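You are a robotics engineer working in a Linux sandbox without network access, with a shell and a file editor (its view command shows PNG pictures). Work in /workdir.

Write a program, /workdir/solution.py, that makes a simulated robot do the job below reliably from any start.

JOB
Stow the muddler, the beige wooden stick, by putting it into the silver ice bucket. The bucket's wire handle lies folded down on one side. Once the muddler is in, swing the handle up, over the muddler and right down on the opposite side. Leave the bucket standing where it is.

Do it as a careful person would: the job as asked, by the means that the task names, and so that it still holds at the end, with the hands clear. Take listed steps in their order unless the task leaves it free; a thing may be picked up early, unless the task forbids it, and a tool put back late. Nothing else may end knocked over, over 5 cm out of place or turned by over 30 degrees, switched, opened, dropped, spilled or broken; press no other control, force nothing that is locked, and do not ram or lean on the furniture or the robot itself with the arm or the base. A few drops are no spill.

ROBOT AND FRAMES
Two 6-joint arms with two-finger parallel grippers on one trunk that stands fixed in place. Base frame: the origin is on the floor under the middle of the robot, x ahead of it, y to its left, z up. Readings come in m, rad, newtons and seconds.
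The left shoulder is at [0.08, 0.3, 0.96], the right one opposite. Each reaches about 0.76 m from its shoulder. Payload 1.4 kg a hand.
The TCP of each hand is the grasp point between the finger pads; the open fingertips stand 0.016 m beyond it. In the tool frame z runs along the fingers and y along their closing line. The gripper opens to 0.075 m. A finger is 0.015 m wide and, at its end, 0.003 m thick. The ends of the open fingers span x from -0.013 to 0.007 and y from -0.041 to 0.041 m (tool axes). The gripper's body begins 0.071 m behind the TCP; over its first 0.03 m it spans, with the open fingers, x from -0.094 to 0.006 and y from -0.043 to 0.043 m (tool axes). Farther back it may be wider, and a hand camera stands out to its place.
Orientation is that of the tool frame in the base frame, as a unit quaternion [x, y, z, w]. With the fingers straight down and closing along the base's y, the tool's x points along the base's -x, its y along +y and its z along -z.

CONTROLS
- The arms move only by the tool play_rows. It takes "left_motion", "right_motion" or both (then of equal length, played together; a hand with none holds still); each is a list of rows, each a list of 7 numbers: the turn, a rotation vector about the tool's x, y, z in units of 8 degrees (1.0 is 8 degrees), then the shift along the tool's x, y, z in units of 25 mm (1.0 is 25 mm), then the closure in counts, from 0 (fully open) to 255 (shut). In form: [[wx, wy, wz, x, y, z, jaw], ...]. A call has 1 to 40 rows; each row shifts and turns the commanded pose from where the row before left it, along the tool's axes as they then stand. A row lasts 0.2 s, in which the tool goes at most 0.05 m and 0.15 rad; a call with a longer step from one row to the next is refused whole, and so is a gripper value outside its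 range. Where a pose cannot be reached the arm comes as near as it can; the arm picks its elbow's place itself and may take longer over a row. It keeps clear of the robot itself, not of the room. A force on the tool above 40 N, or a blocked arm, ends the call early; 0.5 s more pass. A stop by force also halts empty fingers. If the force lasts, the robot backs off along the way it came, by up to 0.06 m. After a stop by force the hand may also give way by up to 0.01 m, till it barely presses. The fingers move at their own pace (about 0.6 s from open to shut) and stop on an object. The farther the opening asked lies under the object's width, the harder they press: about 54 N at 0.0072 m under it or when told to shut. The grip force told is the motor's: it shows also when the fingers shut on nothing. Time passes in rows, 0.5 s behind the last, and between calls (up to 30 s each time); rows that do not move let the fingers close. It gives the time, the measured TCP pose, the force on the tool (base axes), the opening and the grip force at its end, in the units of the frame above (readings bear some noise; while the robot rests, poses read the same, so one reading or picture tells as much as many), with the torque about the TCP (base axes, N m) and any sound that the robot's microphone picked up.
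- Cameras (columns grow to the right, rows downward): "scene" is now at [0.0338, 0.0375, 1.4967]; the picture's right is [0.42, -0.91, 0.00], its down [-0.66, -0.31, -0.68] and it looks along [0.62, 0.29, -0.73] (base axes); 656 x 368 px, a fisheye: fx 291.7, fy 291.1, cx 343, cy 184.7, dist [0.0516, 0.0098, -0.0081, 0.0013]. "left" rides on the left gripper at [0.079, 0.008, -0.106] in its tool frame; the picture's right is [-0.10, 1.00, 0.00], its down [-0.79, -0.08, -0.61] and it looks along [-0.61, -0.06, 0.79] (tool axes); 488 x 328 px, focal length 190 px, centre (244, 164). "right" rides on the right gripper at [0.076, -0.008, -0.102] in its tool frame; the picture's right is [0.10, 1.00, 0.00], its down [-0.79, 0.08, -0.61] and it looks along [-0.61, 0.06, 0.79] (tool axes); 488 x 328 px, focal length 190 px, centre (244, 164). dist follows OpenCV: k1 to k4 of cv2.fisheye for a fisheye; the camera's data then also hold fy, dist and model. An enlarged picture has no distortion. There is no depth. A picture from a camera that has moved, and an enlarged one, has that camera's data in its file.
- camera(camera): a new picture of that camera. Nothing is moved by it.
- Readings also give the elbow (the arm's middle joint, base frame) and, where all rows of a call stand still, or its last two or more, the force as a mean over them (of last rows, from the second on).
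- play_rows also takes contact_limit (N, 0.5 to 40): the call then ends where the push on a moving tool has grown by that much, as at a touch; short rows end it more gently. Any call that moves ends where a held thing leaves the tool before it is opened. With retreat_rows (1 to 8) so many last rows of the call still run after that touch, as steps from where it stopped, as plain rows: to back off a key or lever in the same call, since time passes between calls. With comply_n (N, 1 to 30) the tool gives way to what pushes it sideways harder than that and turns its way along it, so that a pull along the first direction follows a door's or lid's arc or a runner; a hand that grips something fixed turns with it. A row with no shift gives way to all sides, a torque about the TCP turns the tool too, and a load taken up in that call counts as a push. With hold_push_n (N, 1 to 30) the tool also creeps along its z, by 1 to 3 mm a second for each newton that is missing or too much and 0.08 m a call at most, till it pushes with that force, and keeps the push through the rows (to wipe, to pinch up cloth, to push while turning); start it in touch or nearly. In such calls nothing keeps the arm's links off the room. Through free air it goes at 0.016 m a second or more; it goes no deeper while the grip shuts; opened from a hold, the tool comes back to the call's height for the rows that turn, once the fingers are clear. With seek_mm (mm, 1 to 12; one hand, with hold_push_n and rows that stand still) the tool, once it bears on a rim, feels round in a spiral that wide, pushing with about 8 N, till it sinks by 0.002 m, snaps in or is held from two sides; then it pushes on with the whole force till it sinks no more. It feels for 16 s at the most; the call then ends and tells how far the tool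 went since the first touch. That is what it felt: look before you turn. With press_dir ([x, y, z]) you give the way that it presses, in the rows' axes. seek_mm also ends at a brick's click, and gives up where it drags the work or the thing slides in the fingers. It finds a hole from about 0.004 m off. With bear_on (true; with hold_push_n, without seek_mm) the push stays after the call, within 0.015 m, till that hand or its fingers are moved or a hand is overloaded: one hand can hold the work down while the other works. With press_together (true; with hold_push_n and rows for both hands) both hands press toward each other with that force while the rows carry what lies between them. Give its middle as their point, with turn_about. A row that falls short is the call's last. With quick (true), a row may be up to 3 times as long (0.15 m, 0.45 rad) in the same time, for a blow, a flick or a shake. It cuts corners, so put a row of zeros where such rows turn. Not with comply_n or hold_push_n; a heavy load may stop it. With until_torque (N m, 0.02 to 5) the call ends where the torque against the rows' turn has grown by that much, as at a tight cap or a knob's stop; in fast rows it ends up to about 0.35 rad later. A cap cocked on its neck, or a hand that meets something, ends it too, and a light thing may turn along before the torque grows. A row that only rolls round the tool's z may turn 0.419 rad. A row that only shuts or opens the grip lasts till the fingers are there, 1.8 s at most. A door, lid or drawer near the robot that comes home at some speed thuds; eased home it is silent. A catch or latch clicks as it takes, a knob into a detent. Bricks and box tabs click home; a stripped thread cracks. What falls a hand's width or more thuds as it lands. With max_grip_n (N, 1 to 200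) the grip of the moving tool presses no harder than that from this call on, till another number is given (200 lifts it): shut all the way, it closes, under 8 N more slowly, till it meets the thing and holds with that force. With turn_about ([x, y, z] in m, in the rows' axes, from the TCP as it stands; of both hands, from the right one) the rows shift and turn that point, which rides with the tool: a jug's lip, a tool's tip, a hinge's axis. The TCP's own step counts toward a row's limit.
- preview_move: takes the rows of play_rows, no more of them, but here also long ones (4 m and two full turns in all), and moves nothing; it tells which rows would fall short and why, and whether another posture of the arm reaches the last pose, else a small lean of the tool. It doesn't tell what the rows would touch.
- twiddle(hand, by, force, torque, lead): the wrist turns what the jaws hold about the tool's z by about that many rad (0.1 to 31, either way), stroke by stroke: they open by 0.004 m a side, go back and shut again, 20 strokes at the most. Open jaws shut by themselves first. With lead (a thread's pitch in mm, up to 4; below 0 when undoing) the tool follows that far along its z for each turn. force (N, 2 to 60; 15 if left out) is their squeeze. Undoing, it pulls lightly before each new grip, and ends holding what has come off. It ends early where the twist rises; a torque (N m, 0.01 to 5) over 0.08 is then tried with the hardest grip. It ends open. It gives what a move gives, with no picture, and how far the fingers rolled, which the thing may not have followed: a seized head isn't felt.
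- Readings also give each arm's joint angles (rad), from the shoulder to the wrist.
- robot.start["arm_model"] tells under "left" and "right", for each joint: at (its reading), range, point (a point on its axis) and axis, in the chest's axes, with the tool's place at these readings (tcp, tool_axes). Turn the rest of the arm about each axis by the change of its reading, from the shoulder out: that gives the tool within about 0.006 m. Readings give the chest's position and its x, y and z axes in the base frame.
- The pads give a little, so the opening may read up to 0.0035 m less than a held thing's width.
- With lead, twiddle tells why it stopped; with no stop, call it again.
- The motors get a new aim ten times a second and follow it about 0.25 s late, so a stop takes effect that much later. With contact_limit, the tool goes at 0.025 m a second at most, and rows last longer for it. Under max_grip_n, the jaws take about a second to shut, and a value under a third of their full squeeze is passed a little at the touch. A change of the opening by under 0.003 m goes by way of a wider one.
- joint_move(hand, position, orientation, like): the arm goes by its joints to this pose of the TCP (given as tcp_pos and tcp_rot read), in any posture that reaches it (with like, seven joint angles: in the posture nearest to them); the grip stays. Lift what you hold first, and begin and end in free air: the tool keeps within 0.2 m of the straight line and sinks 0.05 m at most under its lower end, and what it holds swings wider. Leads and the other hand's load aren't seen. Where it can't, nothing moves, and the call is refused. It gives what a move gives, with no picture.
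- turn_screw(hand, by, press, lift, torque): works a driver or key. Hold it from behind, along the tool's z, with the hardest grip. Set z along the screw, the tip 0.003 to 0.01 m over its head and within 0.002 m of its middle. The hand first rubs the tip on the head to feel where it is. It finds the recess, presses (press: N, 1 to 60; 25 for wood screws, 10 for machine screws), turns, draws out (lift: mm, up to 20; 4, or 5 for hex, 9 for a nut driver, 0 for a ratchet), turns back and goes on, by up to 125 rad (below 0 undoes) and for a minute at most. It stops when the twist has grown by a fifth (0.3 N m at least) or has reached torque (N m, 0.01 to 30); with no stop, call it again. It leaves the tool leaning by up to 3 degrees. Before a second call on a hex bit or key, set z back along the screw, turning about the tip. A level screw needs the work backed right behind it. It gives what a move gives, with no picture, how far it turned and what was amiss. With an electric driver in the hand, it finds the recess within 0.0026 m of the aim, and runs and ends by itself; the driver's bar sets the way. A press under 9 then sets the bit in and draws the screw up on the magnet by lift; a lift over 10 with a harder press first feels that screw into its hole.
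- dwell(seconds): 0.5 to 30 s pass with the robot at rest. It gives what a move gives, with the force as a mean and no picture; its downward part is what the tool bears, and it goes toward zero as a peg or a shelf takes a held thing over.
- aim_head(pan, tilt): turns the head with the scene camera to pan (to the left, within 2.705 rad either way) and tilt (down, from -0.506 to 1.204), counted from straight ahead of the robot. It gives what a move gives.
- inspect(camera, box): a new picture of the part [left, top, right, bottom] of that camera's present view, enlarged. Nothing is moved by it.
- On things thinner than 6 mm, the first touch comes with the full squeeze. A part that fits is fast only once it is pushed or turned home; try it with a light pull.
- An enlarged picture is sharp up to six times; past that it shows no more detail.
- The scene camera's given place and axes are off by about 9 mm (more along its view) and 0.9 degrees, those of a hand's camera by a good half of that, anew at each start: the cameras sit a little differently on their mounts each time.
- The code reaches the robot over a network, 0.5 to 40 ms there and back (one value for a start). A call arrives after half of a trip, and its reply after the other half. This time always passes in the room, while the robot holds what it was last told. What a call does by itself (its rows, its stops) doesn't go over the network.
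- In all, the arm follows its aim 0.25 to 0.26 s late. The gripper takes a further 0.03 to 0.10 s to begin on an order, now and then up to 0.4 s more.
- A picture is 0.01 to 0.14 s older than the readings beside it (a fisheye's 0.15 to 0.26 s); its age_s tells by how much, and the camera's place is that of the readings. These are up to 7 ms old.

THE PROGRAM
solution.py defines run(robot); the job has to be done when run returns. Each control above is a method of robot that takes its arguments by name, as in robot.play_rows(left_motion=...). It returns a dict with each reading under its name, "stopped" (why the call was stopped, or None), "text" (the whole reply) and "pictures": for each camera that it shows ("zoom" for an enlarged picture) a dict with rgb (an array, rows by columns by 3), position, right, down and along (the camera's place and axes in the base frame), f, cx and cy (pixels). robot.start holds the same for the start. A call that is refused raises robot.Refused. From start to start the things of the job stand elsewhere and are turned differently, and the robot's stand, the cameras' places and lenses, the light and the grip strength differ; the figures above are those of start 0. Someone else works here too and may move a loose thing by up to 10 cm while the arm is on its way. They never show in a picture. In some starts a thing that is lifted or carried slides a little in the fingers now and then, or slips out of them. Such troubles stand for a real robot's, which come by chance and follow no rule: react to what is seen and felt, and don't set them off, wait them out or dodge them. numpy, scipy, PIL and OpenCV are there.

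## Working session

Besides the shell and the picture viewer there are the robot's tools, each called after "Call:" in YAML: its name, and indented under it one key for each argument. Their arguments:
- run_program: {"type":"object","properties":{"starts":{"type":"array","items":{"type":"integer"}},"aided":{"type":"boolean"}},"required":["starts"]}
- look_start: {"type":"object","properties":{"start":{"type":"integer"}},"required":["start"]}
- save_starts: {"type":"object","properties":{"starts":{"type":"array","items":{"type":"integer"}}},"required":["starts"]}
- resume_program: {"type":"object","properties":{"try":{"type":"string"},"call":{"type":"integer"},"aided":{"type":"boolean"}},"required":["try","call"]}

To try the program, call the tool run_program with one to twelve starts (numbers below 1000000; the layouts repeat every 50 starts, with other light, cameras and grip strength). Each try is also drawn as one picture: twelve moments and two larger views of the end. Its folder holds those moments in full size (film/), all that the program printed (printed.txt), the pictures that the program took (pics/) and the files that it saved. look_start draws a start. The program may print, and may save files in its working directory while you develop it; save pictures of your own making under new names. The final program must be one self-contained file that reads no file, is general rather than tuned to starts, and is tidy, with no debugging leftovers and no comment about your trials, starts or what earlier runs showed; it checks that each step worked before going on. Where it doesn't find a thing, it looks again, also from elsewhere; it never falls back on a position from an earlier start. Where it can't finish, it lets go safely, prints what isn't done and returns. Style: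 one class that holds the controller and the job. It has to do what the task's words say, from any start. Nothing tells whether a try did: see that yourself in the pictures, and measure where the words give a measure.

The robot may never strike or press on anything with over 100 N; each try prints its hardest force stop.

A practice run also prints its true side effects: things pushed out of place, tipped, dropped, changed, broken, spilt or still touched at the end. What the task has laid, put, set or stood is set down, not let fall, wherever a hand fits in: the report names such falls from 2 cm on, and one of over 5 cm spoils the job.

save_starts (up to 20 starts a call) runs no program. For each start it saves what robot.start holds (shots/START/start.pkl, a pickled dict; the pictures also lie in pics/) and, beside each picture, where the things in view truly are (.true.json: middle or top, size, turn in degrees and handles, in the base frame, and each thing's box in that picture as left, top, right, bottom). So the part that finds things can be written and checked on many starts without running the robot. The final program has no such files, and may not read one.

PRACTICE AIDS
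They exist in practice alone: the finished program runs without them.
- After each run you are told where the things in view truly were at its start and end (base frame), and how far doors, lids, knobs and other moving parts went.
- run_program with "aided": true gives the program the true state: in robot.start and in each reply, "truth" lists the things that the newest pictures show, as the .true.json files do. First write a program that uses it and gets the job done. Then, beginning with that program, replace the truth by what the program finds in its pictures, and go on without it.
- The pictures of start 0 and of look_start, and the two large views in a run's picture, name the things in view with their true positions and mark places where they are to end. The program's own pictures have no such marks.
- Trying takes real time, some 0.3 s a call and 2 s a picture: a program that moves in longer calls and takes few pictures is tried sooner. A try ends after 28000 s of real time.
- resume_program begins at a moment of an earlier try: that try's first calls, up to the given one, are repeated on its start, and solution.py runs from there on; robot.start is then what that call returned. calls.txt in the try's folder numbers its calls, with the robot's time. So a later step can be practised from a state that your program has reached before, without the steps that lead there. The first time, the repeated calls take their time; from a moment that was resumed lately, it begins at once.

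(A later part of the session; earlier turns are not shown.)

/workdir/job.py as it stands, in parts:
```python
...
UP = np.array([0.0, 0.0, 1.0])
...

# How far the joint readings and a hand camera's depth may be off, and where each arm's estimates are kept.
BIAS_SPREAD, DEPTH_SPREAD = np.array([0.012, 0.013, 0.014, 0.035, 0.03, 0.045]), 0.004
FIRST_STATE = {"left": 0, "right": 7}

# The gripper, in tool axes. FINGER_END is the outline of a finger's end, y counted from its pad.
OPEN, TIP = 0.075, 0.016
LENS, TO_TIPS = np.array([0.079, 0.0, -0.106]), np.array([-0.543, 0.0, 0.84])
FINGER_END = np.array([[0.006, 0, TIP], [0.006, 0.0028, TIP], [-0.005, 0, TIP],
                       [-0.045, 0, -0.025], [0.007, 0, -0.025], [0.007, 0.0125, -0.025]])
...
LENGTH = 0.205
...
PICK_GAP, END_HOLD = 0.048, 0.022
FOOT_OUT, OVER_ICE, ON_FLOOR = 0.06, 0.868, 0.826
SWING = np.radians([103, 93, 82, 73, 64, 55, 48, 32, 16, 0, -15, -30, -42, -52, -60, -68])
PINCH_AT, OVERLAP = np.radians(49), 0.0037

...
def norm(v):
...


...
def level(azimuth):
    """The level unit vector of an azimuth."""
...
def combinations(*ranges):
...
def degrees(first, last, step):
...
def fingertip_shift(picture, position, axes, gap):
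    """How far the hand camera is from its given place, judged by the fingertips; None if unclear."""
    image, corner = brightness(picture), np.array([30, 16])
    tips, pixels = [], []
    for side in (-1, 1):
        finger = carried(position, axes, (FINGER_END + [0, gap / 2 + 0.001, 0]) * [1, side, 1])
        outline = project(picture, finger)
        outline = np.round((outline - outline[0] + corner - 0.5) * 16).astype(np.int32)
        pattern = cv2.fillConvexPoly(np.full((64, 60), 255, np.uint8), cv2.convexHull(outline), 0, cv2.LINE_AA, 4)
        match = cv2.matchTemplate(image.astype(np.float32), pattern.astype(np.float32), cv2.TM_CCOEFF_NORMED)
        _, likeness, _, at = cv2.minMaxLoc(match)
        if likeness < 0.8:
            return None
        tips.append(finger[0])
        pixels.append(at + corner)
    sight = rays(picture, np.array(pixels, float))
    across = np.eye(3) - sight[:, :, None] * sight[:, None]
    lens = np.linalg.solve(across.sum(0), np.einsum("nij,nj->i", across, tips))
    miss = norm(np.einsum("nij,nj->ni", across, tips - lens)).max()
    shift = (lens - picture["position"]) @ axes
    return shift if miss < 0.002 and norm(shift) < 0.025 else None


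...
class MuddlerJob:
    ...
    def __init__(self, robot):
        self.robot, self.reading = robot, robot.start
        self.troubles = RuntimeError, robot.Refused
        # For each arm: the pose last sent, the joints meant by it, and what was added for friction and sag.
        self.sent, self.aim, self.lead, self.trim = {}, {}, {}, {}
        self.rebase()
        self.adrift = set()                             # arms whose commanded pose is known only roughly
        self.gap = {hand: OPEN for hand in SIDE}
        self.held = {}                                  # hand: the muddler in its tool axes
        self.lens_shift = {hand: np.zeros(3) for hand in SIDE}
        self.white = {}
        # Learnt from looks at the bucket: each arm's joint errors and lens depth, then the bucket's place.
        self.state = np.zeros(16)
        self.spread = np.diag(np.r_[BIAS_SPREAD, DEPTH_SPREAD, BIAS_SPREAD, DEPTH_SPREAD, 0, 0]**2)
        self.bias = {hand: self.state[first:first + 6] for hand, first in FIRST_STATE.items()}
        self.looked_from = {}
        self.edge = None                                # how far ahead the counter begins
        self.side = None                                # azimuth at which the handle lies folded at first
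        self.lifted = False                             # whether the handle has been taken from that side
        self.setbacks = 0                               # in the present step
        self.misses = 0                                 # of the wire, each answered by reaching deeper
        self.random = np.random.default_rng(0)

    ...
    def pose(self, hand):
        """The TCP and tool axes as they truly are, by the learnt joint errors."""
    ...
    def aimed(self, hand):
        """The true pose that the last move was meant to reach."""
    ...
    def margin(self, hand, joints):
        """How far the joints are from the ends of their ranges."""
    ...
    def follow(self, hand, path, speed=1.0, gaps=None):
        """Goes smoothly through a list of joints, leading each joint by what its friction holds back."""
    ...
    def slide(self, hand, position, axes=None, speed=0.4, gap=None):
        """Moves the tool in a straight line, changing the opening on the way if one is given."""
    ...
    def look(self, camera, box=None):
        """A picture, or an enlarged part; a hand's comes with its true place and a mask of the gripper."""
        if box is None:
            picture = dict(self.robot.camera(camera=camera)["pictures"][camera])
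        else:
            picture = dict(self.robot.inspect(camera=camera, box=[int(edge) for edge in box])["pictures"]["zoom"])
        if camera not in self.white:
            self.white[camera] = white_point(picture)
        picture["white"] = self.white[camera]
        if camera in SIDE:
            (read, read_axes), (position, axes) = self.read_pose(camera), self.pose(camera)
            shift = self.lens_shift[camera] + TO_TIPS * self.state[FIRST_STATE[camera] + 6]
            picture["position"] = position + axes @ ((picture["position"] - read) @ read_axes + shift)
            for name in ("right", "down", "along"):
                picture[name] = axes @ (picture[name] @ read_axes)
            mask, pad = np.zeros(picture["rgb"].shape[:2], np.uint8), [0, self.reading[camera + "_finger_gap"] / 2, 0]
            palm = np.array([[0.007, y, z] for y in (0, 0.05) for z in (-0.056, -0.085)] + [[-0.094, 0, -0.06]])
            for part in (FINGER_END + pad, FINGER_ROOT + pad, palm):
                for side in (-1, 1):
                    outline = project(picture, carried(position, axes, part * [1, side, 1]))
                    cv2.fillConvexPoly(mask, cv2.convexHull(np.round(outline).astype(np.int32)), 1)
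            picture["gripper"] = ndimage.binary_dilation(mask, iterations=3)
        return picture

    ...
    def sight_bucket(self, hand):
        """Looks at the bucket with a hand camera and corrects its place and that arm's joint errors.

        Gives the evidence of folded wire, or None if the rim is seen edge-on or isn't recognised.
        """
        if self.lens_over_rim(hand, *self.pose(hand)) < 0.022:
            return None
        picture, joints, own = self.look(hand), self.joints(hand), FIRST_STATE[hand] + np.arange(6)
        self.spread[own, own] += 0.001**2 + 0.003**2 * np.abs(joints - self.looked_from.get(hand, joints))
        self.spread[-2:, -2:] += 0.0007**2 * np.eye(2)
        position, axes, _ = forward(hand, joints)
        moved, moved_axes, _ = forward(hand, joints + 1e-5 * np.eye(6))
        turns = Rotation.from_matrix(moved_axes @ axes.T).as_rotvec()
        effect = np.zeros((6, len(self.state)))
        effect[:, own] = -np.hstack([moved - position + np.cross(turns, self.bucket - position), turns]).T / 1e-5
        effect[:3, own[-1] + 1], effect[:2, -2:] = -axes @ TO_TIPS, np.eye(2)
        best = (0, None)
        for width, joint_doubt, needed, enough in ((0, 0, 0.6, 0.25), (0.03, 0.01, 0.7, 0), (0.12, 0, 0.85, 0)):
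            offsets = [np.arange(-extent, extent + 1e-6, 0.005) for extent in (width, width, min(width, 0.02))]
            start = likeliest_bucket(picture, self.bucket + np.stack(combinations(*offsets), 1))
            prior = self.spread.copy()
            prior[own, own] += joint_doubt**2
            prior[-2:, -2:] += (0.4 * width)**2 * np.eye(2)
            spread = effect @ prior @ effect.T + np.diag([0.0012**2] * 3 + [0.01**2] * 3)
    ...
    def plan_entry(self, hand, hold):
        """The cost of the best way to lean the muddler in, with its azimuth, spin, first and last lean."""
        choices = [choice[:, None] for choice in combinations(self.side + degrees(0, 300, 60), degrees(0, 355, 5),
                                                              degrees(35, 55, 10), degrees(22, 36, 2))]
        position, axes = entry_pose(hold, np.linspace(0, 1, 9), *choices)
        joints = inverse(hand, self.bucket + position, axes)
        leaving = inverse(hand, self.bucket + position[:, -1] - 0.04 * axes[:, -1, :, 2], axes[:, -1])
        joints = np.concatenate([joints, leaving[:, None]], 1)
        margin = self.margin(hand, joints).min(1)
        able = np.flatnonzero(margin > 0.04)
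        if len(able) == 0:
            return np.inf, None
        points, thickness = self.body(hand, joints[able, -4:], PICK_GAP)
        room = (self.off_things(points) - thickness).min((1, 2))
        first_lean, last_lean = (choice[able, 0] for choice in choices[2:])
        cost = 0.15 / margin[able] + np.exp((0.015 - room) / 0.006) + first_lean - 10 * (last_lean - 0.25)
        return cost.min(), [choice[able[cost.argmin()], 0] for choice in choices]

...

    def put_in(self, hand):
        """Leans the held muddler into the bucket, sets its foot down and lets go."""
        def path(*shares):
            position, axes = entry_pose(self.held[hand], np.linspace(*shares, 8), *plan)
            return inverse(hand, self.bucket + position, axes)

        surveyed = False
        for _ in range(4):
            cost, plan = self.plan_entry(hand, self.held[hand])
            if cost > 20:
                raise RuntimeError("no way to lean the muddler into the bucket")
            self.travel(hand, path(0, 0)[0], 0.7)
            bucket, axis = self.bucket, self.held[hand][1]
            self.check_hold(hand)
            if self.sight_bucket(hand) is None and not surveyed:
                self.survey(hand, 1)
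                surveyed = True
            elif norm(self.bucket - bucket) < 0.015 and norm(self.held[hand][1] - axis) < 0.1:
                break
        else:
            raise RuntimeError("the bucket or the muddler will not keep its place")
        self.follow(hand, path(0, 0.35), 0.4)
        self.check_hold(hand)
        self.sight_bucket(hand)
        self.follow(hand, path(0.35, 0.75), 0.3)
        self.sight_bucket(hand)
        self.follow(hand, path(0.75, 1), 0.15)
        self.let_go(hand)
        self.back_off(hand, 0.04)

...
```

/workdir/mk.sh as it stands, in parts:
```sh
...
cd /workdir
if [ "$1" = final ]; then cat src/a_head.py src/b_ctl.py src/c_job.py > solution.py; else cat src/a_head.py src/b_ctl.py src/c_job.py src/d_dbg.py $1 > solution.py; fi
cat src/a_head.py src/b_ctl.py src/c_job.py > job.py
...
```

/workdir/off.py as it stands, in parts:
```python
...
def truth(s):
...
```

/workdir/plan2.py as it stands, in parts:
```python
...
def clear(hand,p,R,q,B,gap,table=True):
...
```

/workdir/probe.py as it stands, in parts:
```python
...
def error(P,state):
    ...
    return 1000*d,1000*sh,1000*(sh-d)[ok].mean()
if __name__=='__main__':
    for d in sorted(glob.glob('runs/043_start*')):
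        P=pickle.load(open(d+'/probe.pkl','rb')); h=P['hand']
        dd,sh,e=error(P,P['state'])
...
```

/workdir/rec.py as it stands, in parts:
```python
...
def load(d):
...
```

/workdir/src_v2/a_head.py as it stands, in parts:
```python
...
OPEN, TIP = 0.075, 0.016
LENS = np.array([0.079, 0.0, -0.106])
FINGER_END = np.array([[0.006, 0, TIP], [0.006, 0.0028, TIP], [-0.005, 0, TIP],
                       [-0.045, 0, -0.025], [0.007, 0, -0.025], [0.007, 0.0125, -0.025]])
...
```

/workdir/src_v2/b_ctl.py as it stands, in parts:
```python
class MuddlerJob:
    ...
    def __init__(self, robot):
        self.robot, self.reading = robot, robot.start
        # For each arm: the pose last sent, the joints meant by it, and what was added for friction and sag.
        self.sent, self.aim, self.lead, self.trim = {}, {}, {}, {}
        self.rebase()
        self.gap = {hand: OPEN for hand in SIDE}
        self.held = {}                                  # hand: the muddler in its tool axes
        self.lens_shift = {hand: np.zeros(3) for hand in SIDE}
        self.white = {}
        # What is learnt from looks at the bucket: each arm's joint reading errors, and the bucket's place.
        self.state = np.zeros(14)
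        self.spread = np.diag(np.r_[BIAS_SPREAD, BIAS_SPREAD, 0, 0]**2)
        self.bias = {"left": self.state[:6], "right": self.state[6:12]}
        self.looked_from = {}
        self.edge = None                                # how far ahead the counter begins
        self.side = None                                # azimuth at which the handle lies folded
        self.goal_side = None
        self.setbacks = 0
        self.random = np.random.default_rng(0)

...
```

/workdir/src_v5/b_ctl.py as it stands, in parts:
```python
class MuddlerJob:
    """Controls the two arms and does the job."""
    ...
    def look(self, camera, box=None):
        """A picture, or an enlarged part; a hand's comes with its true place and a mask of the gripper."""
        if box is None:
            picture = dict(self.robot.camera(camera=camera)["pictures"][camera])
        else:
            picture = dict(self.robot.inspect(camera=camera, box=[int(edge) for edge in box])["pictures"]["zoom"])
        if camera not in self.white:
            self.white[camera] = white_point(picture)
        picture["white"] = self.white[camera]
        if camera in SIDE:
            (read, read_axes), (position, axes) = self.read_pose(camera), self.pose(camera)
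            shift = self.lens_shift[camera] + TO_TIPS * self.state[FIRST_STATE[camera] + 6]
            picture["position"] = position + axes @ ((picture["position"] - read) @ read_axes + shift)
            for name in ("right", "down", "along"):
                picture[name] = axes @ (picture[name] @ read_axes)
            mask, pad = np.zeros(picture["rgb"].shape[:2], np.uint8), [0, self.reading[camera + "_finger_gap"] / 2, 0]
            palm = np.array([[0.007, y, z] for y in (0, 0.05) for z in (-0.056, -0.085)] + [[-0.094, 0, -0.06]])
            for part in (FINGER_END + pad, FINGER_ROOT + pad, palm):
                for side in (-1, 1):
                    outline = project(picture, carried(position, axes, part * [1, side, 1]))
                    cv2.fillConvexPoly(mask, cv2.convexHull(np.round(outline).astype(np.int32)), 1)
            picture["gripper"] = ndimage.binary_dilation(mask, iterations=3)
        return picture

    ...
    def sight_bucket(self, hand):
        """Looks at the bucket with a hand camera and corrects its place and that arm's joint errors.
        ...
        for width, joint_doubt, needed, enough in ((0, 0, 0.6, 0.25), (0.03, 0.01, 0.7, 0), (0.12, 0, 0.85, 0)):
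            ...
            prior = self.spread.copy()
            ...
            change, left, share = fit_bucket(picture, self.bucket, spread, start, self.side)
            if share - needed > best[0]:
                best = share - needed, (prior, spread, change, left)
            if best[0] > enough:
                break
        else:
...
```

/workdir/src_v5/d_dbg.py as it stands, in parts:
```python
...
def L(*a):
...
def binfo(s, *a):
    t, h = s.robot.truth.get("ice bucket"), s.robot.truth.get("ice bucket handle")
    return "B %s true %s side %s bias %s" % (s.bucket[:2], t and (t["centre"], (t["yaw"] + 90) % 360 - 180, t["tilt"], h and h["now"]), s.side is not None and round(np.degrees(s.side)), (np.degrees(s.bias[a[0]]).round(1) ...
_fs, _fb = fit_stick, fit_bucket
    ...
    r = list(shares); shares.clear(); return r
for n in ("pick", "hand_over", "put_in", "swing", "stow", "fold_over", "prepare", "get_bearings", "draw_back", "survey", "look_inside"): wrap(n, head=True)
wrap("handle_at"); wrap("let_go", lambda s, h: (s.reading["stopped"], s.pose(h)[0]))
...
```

View /workdir/o.png

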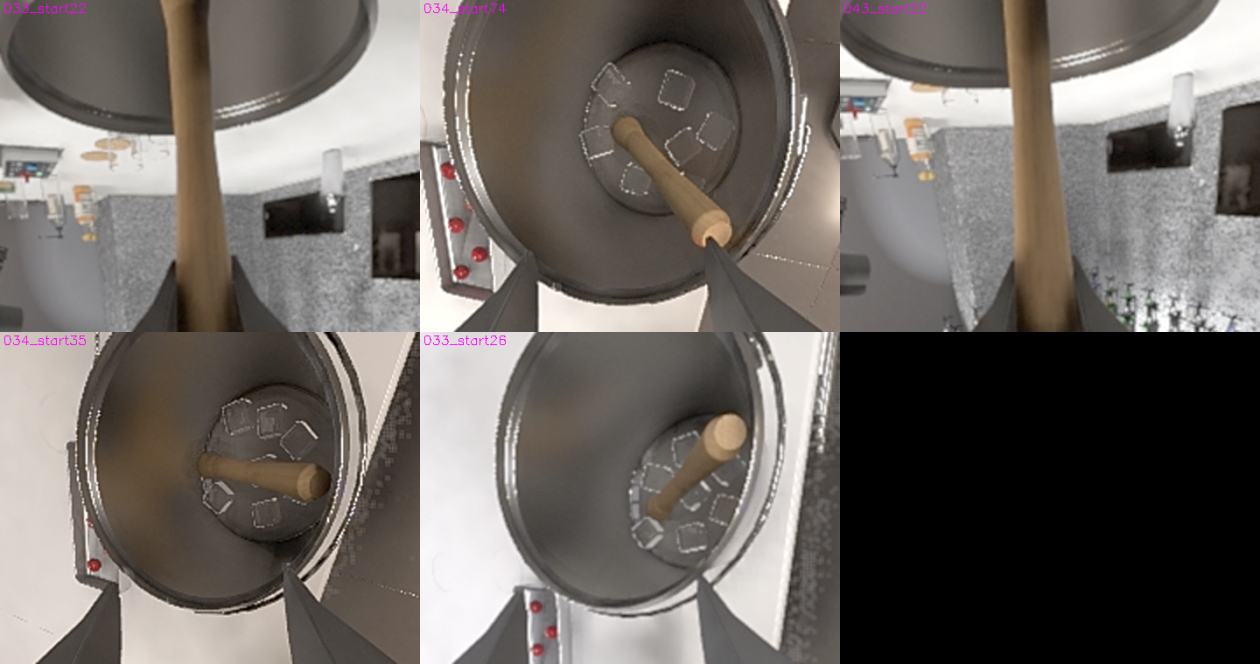

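```bash
cd /workdir && python3 - <<'E'
import re
p='src/b_ctl.py'; s=open(p).read()
old="""            if share - needed > best[0]:
                best = share - needed, (prior, spread, change, left)
"""
new="""            if share - needed > best[0] and (best[1] is None or norm((change - best[1][2])[:3]) > 0.007):
                best = share - needed, (prior, spread, change, left)
"""
assert old in s; open(p,'w').write(s.replace(old,new))
E
./mk.sh; cat > replay.py <<'E'
import glob,pickle,sys
from multiprocessing import Pool
from probe import *
class Fake:
    Refused=KeyError
    def __init__(s,r): s.start=r
    def camera(s,camera): return {'pictures':{camera:s.pic}}
def replay(a):
    d,D,S=a; P=pickle.load(open(d+'/probe.pkl','rb')); e0=P['sights'][0]
    f=Fake(e0['reading']); j=MuddlerJob(f); j.state[:]=e0['state']; j.spread=e0['spread'].copy()
    for k in (6,13): j.state[k]=D; j.spread[k,k]=S**2
    for e in P['sights']:
        f.pic=dict(e['pic'],rgb=cv2.imdecode(e['pic']['rgb'],1)); j.reading=e['reading']; j.side=e['side']; j.lens_shift=e['lens']
        j.sight_bucket(e['hand'])
    return error(P,j.state)[2]
if __name__=='__main__':
    ds=sorted(glob.glob('runs/043_start*')); print([d[-2:] for d in ds])
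    with Pool(2) as p:
        for D,S in ((0,.004),(.002,.001),(.002,.0005),(.002,0),(0,0)):
            e=np.array(p.map(replay,[(d,D,S) for d in ds])); print(D,S,e,'mean %.1f sd %.1f'%(e.mean(),e.std()))
E
OMP_NUM_THREADS=1 python3 -W ignore replay.py
```

```text
['22', '27', '32', '35', '39', '42', '47', '50', '55', '61', '62', '74']
0 0.004 [-2.1  2.6 -2.6  3.5  1.6 -2.6 -1.8  1.6  0.6 -1.7 -1.3 -2. ] mean -0.4 sd 2.1
0.002 0.001 [-0.8  2.2 -1.5  2.   0.8 -1.3 -1.4  0.8  0.4 -1.3 -0.6 -1.3] mean -0.2 sd 1.3
0.002 0.0005 [-0.7  2.  -0.3  1.2  0.3 -0.6 -1.2  0.3  0.2 -1.  -0.4 -1. ] mean -0.1 sd 0.9
0.002 0 [-0.6  2.1 -0.2  0.8  0.  -0.2 -1.1  0.1  0.1 -0.9 -0.2 -0.8] mean -0.1 sd 0.8
0 0 [-1.8  1.4 -2.2 -0.5 -1.2 -1.2 -2.3 -0.8 -1.1 -2.1 -1.3 -1.7] mean -1.2 sd 1.0
```

```bash
cd /workdir && python3 - <<'E'
def sub(p,*pairs):
    s=open(p).read()
    for a,b in pairs:
        assert s.count(a)==1,a
        s=s.replace(a,b)
    open(p,'w').write(s)
sub('src/a_head.py',
("""# How far the joint readings and a hand camera's depth may be off, and where each arm's estimates are kept.
BIAS_SPREAD, DEPTH_SPREAD = np.array([0.012, 0.013, 0.014, 0.035, 0.03, 0.045]), 0.004
FIRST_STATE = {"left": 0, "right": 7}
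""","""# How far the joint readings may be off, and where each arm's estimates of that are kept.
BIAS_SPREAD = np.array([0.012, 0.013, 0.014, 0.035, 0.03, 0.045])
FIRST_STATE = {"left": 0, "right": 6}
"""),
("LENS, TO_TIPS = np.array([0.079, 0.0, -0.106]), np.array([-0.543, 0.0, 0.84])\n","LENS = np.array([0.079, 0.0, -0.106])\n"),
("[0, gap / 2 + 0.001, 0]","[0, gap / 2 + 0.0005, 0]"),
("np.radians(49), 0.0037","np.radians(49), 0.0045"),
("FOOT_OUT, OVER_ICE, ON_FLOOR = 0.06, 0.868, 0.826\n","""FOOT_OUT, OVER_ICE, ON_FLOOR = 0.06, 0.868, 0.826
FOOT_SHIFTS = [(-0.022, 0), (0, 0.014), (0, -0.014), (-0.022, 0.014), (-0.022, -0.014), (0, 0.028), (0, -0.028)]
"""))
sub('src/b_ctl.py',
("each arm's joint errors and lens depth, then","each arm's joint errors, then"),
("np.zeros(16)","np.zeros(14)"),
("np.r_[BIAS_SPREAD, DEPTH_SPREAD, BIAS_SPREAD, DEPTH_SPREAD, 0, 0]","np.r_[BIAS_SPREAD, BIAS_SPREAD, 0, 0]"),
("""            shift = self.lens_shift[camera] + TO_TIPS * self.state[FIRST_STATE[camera] + 6]
            picture["position"] = position + axes @ ((picture["position"] - read) @ read_axes + shift)
""","""            lens = (picture["position"] - read) @ read_axes + self.lens_shift[camera]
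            picture["position"] = position + axes @ lens
"""),
("effect[:3, own[-1] + 1], effect[:2, -2:] = -axes @ TO_TIPS, np.eye(2)","effect[:2, -2:] = np.eye(2)"),
("""        Gives the evidence of folded wire, or None if the rim is seen edge-on or isn't recognised.
""","""        A wider search counts only if it finds the bucket elsewhere. Gives the evidence of folded wire,
        or None if the rim is seen edge-on or isn't recognised.
"""))
sub('src/c_job.py',
("""    def put_in(self, hand):
""",'''    def feel_for_floor(self, hand, azimuth):
        """While ice holds the muddler's foot up, lifts it and sets it down a little inward or aside."""
        (position, axes), (middle, axis) = self.aimed(hand), self.held[hand]
        foot = axes @ (middle + axis * np.sign(middle @ axis) * LENGTH / 2)
        for outward, aside in FOOT_SHIFTS:
            if self.pose(hand)[0][2] < self.aimed(hand)[0][2] + 0.012:
                return
            shift = outward * level(azimuth) + aside * level(azimuth + np.pi / 2)
            turn = Rotation.from_rotvec(np.cross(UP, shift) / foot[2]).as_matrix()
            down = position + UP * (foot - turn @ foot)[2]
            self.slide(hand, down + 0.045 * UP, speed=0.3)
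            self.slide(hand, down + 0.045 * UP, turn @ axes, 0.3)
            self.slide(hand, down, speed=0.15)

    def put_in(self, hand):
'''),
("""        self.follow(hand, path(0.75, 1), 0.15)
""","""        self.follow(hand, path(0.75, 1), 0.15)
        self.feel_for_floor(hand, plan[0])
"""))
sub('src/d_dbg.py',(", round(1000 * s.state[FIRST_STATE[a[0]] + 6], 1))",",)"),
('"survey", "look_inside")','"survey", "look_inside", "feel_for_floor")'))
E
cat > src/x_ice.py <<'E'

_pe = MuddlerJob.plan_entry
def pe(s, hand, hold):
    if not PUT: return _pe(s, hand, hold)
    side = s.side; s.side = side + np.radians(TURN)
    try: return _pe(s, hand, hold)
    finally: s.side = side
MuddlerJob.plan_entry = pe
PUT = []
_pi = MuddlerJob.put_in
def pi(s, hand):
    global TURN
    TURN = [13, -13, 20, -20, 30][int(round(s.robot.truth["ice bucket"]["centre"][0] * 1000)) % 5]; L("TURN", TURN)
    PUT.append(1)
    try: return _pi(s, hand)
    finally: PUT.clear()
MuddlerJob.put_in = pi
E
./mk.sh src/x_ice.py
python3 -W ignore - <<'E'
# the new fingertip offset should move the lens about 2 mm toward the tips; the pivot should move the foot by the shift
import glob,pickle,numpy as np,json,re
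from job import *
import job
from PIL import Image
foot=np.array([0.069,0,-0.17]); sh=np.array([-0.022,0.014,0]); print(Rotation.from_rotvec(np.cross(UP,sh)/foot[2]).as_matrix()@foot-foot)
E
```

```text
[-0.02249048  0.01431212 -0.00689835]
```

Call:
run_program:
  starts: [22,74,35,26,42,47,39,55]
  aided: true

```text
start 22: the simulator could not run this start; take another

start 74: the simulator could not run this start; take another

start 35: the simulator could not run this start; take another

start 26: the simulator could not run this start; take another

start 42: the simulator could not run this start; take another

start 47: the simulator could not run this start; take another

start 39: the simulator could not run this start; take another

start 55: the simulator could not run this start; take another
```

```bash
cd /workdir; df -h /workdir /tmp | cat; du -sh runs; ls runs | tail -10; ls -la runs/044* 2>/dev/null | head; python3 -m py_compile solution.py && echo compiles; free -m | head -2
```

```text
Filesystem      Size  Used Avail Use% Mounted on
/dev/vda        252G  4.8G   77G   6% /
/dev/vda        252G  4.8G   77G   6% /
3.3G	runs
043_start32
043_start35
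043_start39
043_start42
043_start47
043_start50
043_start55
043_start61
043_start62
043_start74
compiles
               total        used        free      shared  buff/cache   available
Mem:            3987         357        3526          13         333        3629
```

Call:
run_program:
  starts: [72]
  aided: true

```text
start 72: the program ran to its end; ended at 650 s after 201 calls; force stops 0; side effects: none; picture: runs/045_start72/film.png
truly, at the start (base frame, m): muddler middle [0.609, -0.303, 0.834], turned -150.0 degrees; ice bucket middle [0.606, -0.015, 0.915], turned -86.0 degrees; ice bucket handle middle [0.542, -0.019, 0.987], turned to 93.0 degrees (shut 93.0, open -93.0); jigger middle [0.78, -0.285, 0.864], turned -90.0 degrees; cocktail cherry middle [0.779, 0.316, 0.833], turned -40.0 degrees; garnish dish middle [0.795, 0.28, 0.835], turned -88.0 degrees; top tool unit drawer middle [0.73, -0.172, 0.692], slid to 0.0 (shut 0.0, open 0.475); bar spoon middle [0.755, -0.093, 0.824], turned -88.0 degrees; tumbler middle [0.795, -0.4, 0.866], turned -90.0 degrees; cocktail cherry middle [0.811, 0.282, 0.833], turned 10.0 degrees; cocktail cherry middle [0.811, 0.35, 0.833], turned -90.0 degrees; cocktail cherry middle [0.811, 0.214, 0.833], turned 110.0 degrees; shot glass middle [0.785, 0.48, 0.85], turned -90.0 degrees
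truly, at the end (base frame, m): muddler middle [0.596, 0.39, 0.834], turned 74.0 degrees; ice bucket middle [0.607, -0.015, 0.915], turned -86.0 degrees; ice bucket handle middle [0.543, -0.019, 0.987], turned to 93.0 degrees (shut 93.0, open -93.0); shot glass middle [0.785, 0.48, 0.85], turned -90.0 degrees; tumbler middle [0.795, -0.4, 0.866], turned -90.0 degrees; shot glass middle [0.785, 0.56, 0.85], turned -90.0 degrees; jigger middle [0.78, -0.285, 0.864], turned -90.0 degrees; tumbler middle [0.807, -0.52, 0.866], turned -90.0 degrees; garnish dish middle [0.795, 0.28, 0.835], turned -88.0 degrees; tumbler middle [0.795, -0.64, 0.866], turned -90.0 degrees
truly, parts that move: ice bucket handle turns from 93 (shut) to -93 (open) degrees: 93 at the start, 93 to 93 on the way, 93 at the end; top tool unit drawer slides from 0 (shut) to 475 (open) mm: 0 at the start, 0 to 0 on the way, 0 at the end; second tool unit drawer slides from 0 (shut) to 475 (open) mm: 0 at the start, 0 to 0 on the way, 0 at the end; right glass cupboard door turns from 0 (shut) to 108 (open) degrees: 0 at the start, 0 to 0 on the way, 0 at the end
Not done: the muddler is not in the bucket; the handle is not swung over (the left arm cannot reach).
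```

```bash
cd /workdir && grep -E "calibrate" runs/045_start72/log.txt runs/043_start22/log.txt | head -2 | cut -c1-140; sed -n '/> put_in/,$p' runs/045_start72/log.txt | grep -E "put_in|TURN|plan_entry|follow|EXC|!!|feel|check_hold" | head -42 | cut -c1-150 | sed 's/  */ /g'
```

```text
runs/045_start72/log.txt:   - calibrate_lens #3 None [ 0.0084 -0.0019 -0.0049] 0.1s
runs/045_start72/log.txt:   - calibrate_lens #6 None [-0.      0.0037  0.0012] 0.1s
 > put_in (left) call 61 t 190.8
 - plan_entry #61 (1.7914, (-0.1745, 0.0000, 0.6109, 0.3840)) 0.2s
 . follow left #63 [0.473 0.009 1.198] err [-0. -0.3 -7.9] F [3.4, -1.7, 3.2] gap 0.0201
 - check_hold #64 None ([0.0477 0.0005 0.068 ], [-0.5635 -0.0041 -0.8261]) 0.2s
 . follow left #66 [ 0.525 -0. 1.128] err [-1.1 -0.2 -2.7] F [-3.7, 2.3, -2.3] gap 0.0201
 - check_hold #67 None ([0.0487 0.0005 0.0696], [-0.569 -0.0012 -0.8223]) 0.4s
 . follow left #69 [ 0.583 -0.01 1.049] err [ 1.1 1.4 -0.3] F [1.7, -2.1, 0.6] gap 0.0201
 . follow left #70 [ 0.598 -0.013 1. ] err [ 1.8 -1.9 20.5] F [-4.8, 2.3, 3.7] gap 0.0201
 > feel_for_floor (left, -0.1745) call 70 t 220.8
 . follow left #71 [ 0.598 -0.013 1.05 ] err [-0.7 0.8 -6.7] F [-6.5, 4.6, -3.7] gap 0.0201
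 EXC stow RuntimeError('the left arm cannot reach') 684
 . follow right #72 [ 0.44 -0.43 1. ] err [-0.2 -0.9 -1. ] F [-0.7, 0.2, 1.5] gap 0.0482
 - plan_entry #72 (1.8318, (-0.9948, 0.0000, 0.6109, 0.3840)) 0.3s
 TURN -13
 > put_in (left) call 72 t 227.3
 - plan_entry #72 (1.6320, (-0.1745, 0.0000, 0.6109, 0.3840)) 0.2s
 . follow left #73 [0.473 0.009 1.199] err [ 0.8 -0.9 -8.2] F [0.4, 0.2, -3.4] gap 0.0201
 - check_hold #74 None ([0.0483 0.0002 0.0676], [-0.5558 -0.0012 -0.8313]) 0.2s
 . follow left #76 [ 0.527 -0. 1.129] err [-1.7 -0.1 -1.2] F [-3.9, 2.9, -1.4] gap 0.0201
 - check_hold #77 None ([0.0486 0.0001 0.07 ], [-0.5743 -0.0006 -0.8186]) 0.3s
 . follow left #79 [ 0.582 -0.01 1.049] err [-0.7 0. -1.5] F [-5.5, 2.9, -2.0] gap 0.0201
 . follow left #80 [ 0.597 -0.012 1. ] err [ 1.7 -1.3 20.9] F [-3.9, 2.7, 4.1] gap 0.0201
 > feel_for_floor (left, -0.1745) call 80 t 248.2
 . follow left #81 [ 0.597 -0.012 1.052] err [-0.7 0.6 -7.4] F [-7.1, 4.8, -5.2] gap 0.0201
 EXC stow RuntimeError('the left arm cannot reach') 684
 . follow right #82 [ 0.44 -0.43 1. ] err [-0.3 -0.7 -1.4] F [1.1, -0.7, 0.9] gap 0.0482
 - plan_entry #82 (2.0117, (-0.9948, 0.0000, 0.6109, 0.3840)) 0.5s
 TURN -13
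 > put_in (left) call 82 t 254.5
 - plan_entry #82 (1.8402, (-0.1745, 0.0000, 0.6109, 0.3840)) 0.2s
 . follow left #83 [0.472 0.01 1.199] err [-2.4 -1. -7.7] F [-0.3, 1.3, -2.6] gap 0.0201
 - check_hold #84 None ([0.0481 0.0001 0.0681], [-0.5626 -0.0019 -0.8267]) 0.3s
 . follow left #86 [0.526 0. 1.129] err [ 2. -1.7 1.5] F [-7.8, 6.4, -7.2] gap 0.0201
 - check_hold #87 None ([0.0489 0.0002 0.0671], [-0.5725 -0.0023 -0.8199]) 0.3s
 . follow left #89 [ 0.585 -0.01 1.048] err [-1.3 0.9 -0.1] F [-7.9, 4.4, -3.7] gap 0.0201
 . follow left #90 [ 0.6 -0.013 0.999] err [ 0.9 -1. 22.9] F [-2.0, -0.2, 5.1] gap 0.0201
 > feel_for_floor (left, -0.1745) call 90 t 278.1
 . follow left #91 [ 0.6 -0.013 1.051] err [ 1.9 -1. -4.5] F [-6.2, 4.0, -3.7] gap 0.0201
 EXC stow RuntimeError('the left arm cannot reach') 684
 . follow right #92 [ 0.44 -0.43 1. ] err [-0.2 -0.6 -1.9] F [1.3, -0.6, 1.8] gap 0.0482
 - plan_entry #92 (1.8391, (-0.9948, 0.0000, 0.6109, 0.3840)) 0.7s
 TURN -13
```

```bash
cd /workdir && python3 - <<'E'
import re
def sub(p,*pairs):
    s=open(p).read()
    for a,b in pairs:
        assert s.count(a)==1,a
        s=s.replace(a,b)
    open(p,'w').write(s)
s=open('src/c_job.py').read()
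s=s[:s.index('    def feel_for_floor')]+s[s.index('    def put_in'):]
open('src/c_job.py','w').write(s)
s=open('src/a_head.py').read(); open('src/a_head.py','w').write(re.sub(r'FOOT_SHIFTS = .*\n','',s))
sub('src/c_job.py',
("""        self.feel_for_floor(hand, plan[0])
""","""        if self.pose(hand)[0][2] > self.aimed(hand)[0][2] + 0.012 and len(self.icy) < 4:
            self.icy.append(plan[0])
            self.follow(hand, path(1, 0), 0.3)
            raise RuntimeError("ice holds the muddler's foot up")
"""),
('''        """The cost of the best way to lean the muddler in, with its azimuth, spin, first and last lean."""
        choices = [choice[:, None] for choice in combinations(self.side + degrees(0, 300, 60), degrees(0, 355, 5),
                                                              degrees(35, 55, 10), degrees(22, 36, 2))]
''','''        """The cost of the best way to lean the muddler in, with its azimuth, spin, first and last lean.

        The foot aims between two of the six cubes of ice around the floor, and shuns places where it met ice.
        """
        azimuths = self.side + degrees(0, 359, 15 if self.icy else 60)
        choices = [choice[:, None] for choice in combinations(azimuths, degrees(0, 355, 5),
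                                                              degrees(35, 55, 10), degrees(22, 36, 2))]
'''),
("""        first_lean, last_lean = (choice[able, 0] for choice in choices[2:])
        cost = 0.15 / margin[able] + np.exp((0.015 - room) / 0.006) + first_lean - 10 * (last_lean - 0.25)
""","""        azimuth, _, first_lean, last_lean = (choice[able, 0] for choice in choices)
        cost = 0.15 / margin[able] + np.exp((0.015 - room) / 0.006) + first_lean - 10 * (last_lean - 0.25)
        cost += 1 - np.cos(6 * (azimuth - self.side))
        cost += sum(4 * np.exp(50 * (np.cos(azimuth - icy) - 1)) for icy in self.icy)
"""),
("sets its foot down and lets go.","sets its foot down on the floor and lets go."))
sub('src/b_ctl.py',("""        self.lifted = False   ""","""        self.icy = []                                   # azimuths at which the muddler's foot met ice
        self.lifted = False   """))
sub('src/d_dbg.py',(', "feel_for_floor")',')'))
sub('src/x_ice.py',("if not PUT:","if not PUT or s.icy:"))
E
./mk.sh src/x_ice.py; python3 -W ignore - <<'E'
import pickle,glob
from job import *
class F:
    Refused=KeyError
for d,hold in (('22',([0.0544,-0.002,0.0589],[-0.611,0.0082,-0.7916])),('74',([0.0477,0.0005,0.068],[-0.5635,-0.0041,-0.8261])),('35',([0.0477,0.0005,0.068],[-0.5635,-0.0041,-0.8261]))):
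    P=pickle.load(open(f'runs/043_start{d}/probe.pkl','rb')); f=F(); f.start=P['sights'][-1]['reading']; j=MuddlerJob(f); j.state[-2:]=P['state'][-2:]; j.side=P['sights'][-1]['side']; j.edge=0.47
    o=[]
    for k in range(5):
        c,p=j.plan_entry('left',tuple(map(np.array,hold))); o.append('%.1f@%d'%(c,np.degrees(p[0]-j.side).round())); j.icy.append(p[0])
    print(d,o)
E
```

```text
22 ['2.1@120', '2.4@180', '3.7@135', '3.8@165', '5.5@150']
74 ['1.4@240', '1.7@300', '2.4@195', '3.1@285', '3.1@255']
35 ['1.5@180', '1.6@120', '3.2@165', '3.2@135', '3.7@195']
```

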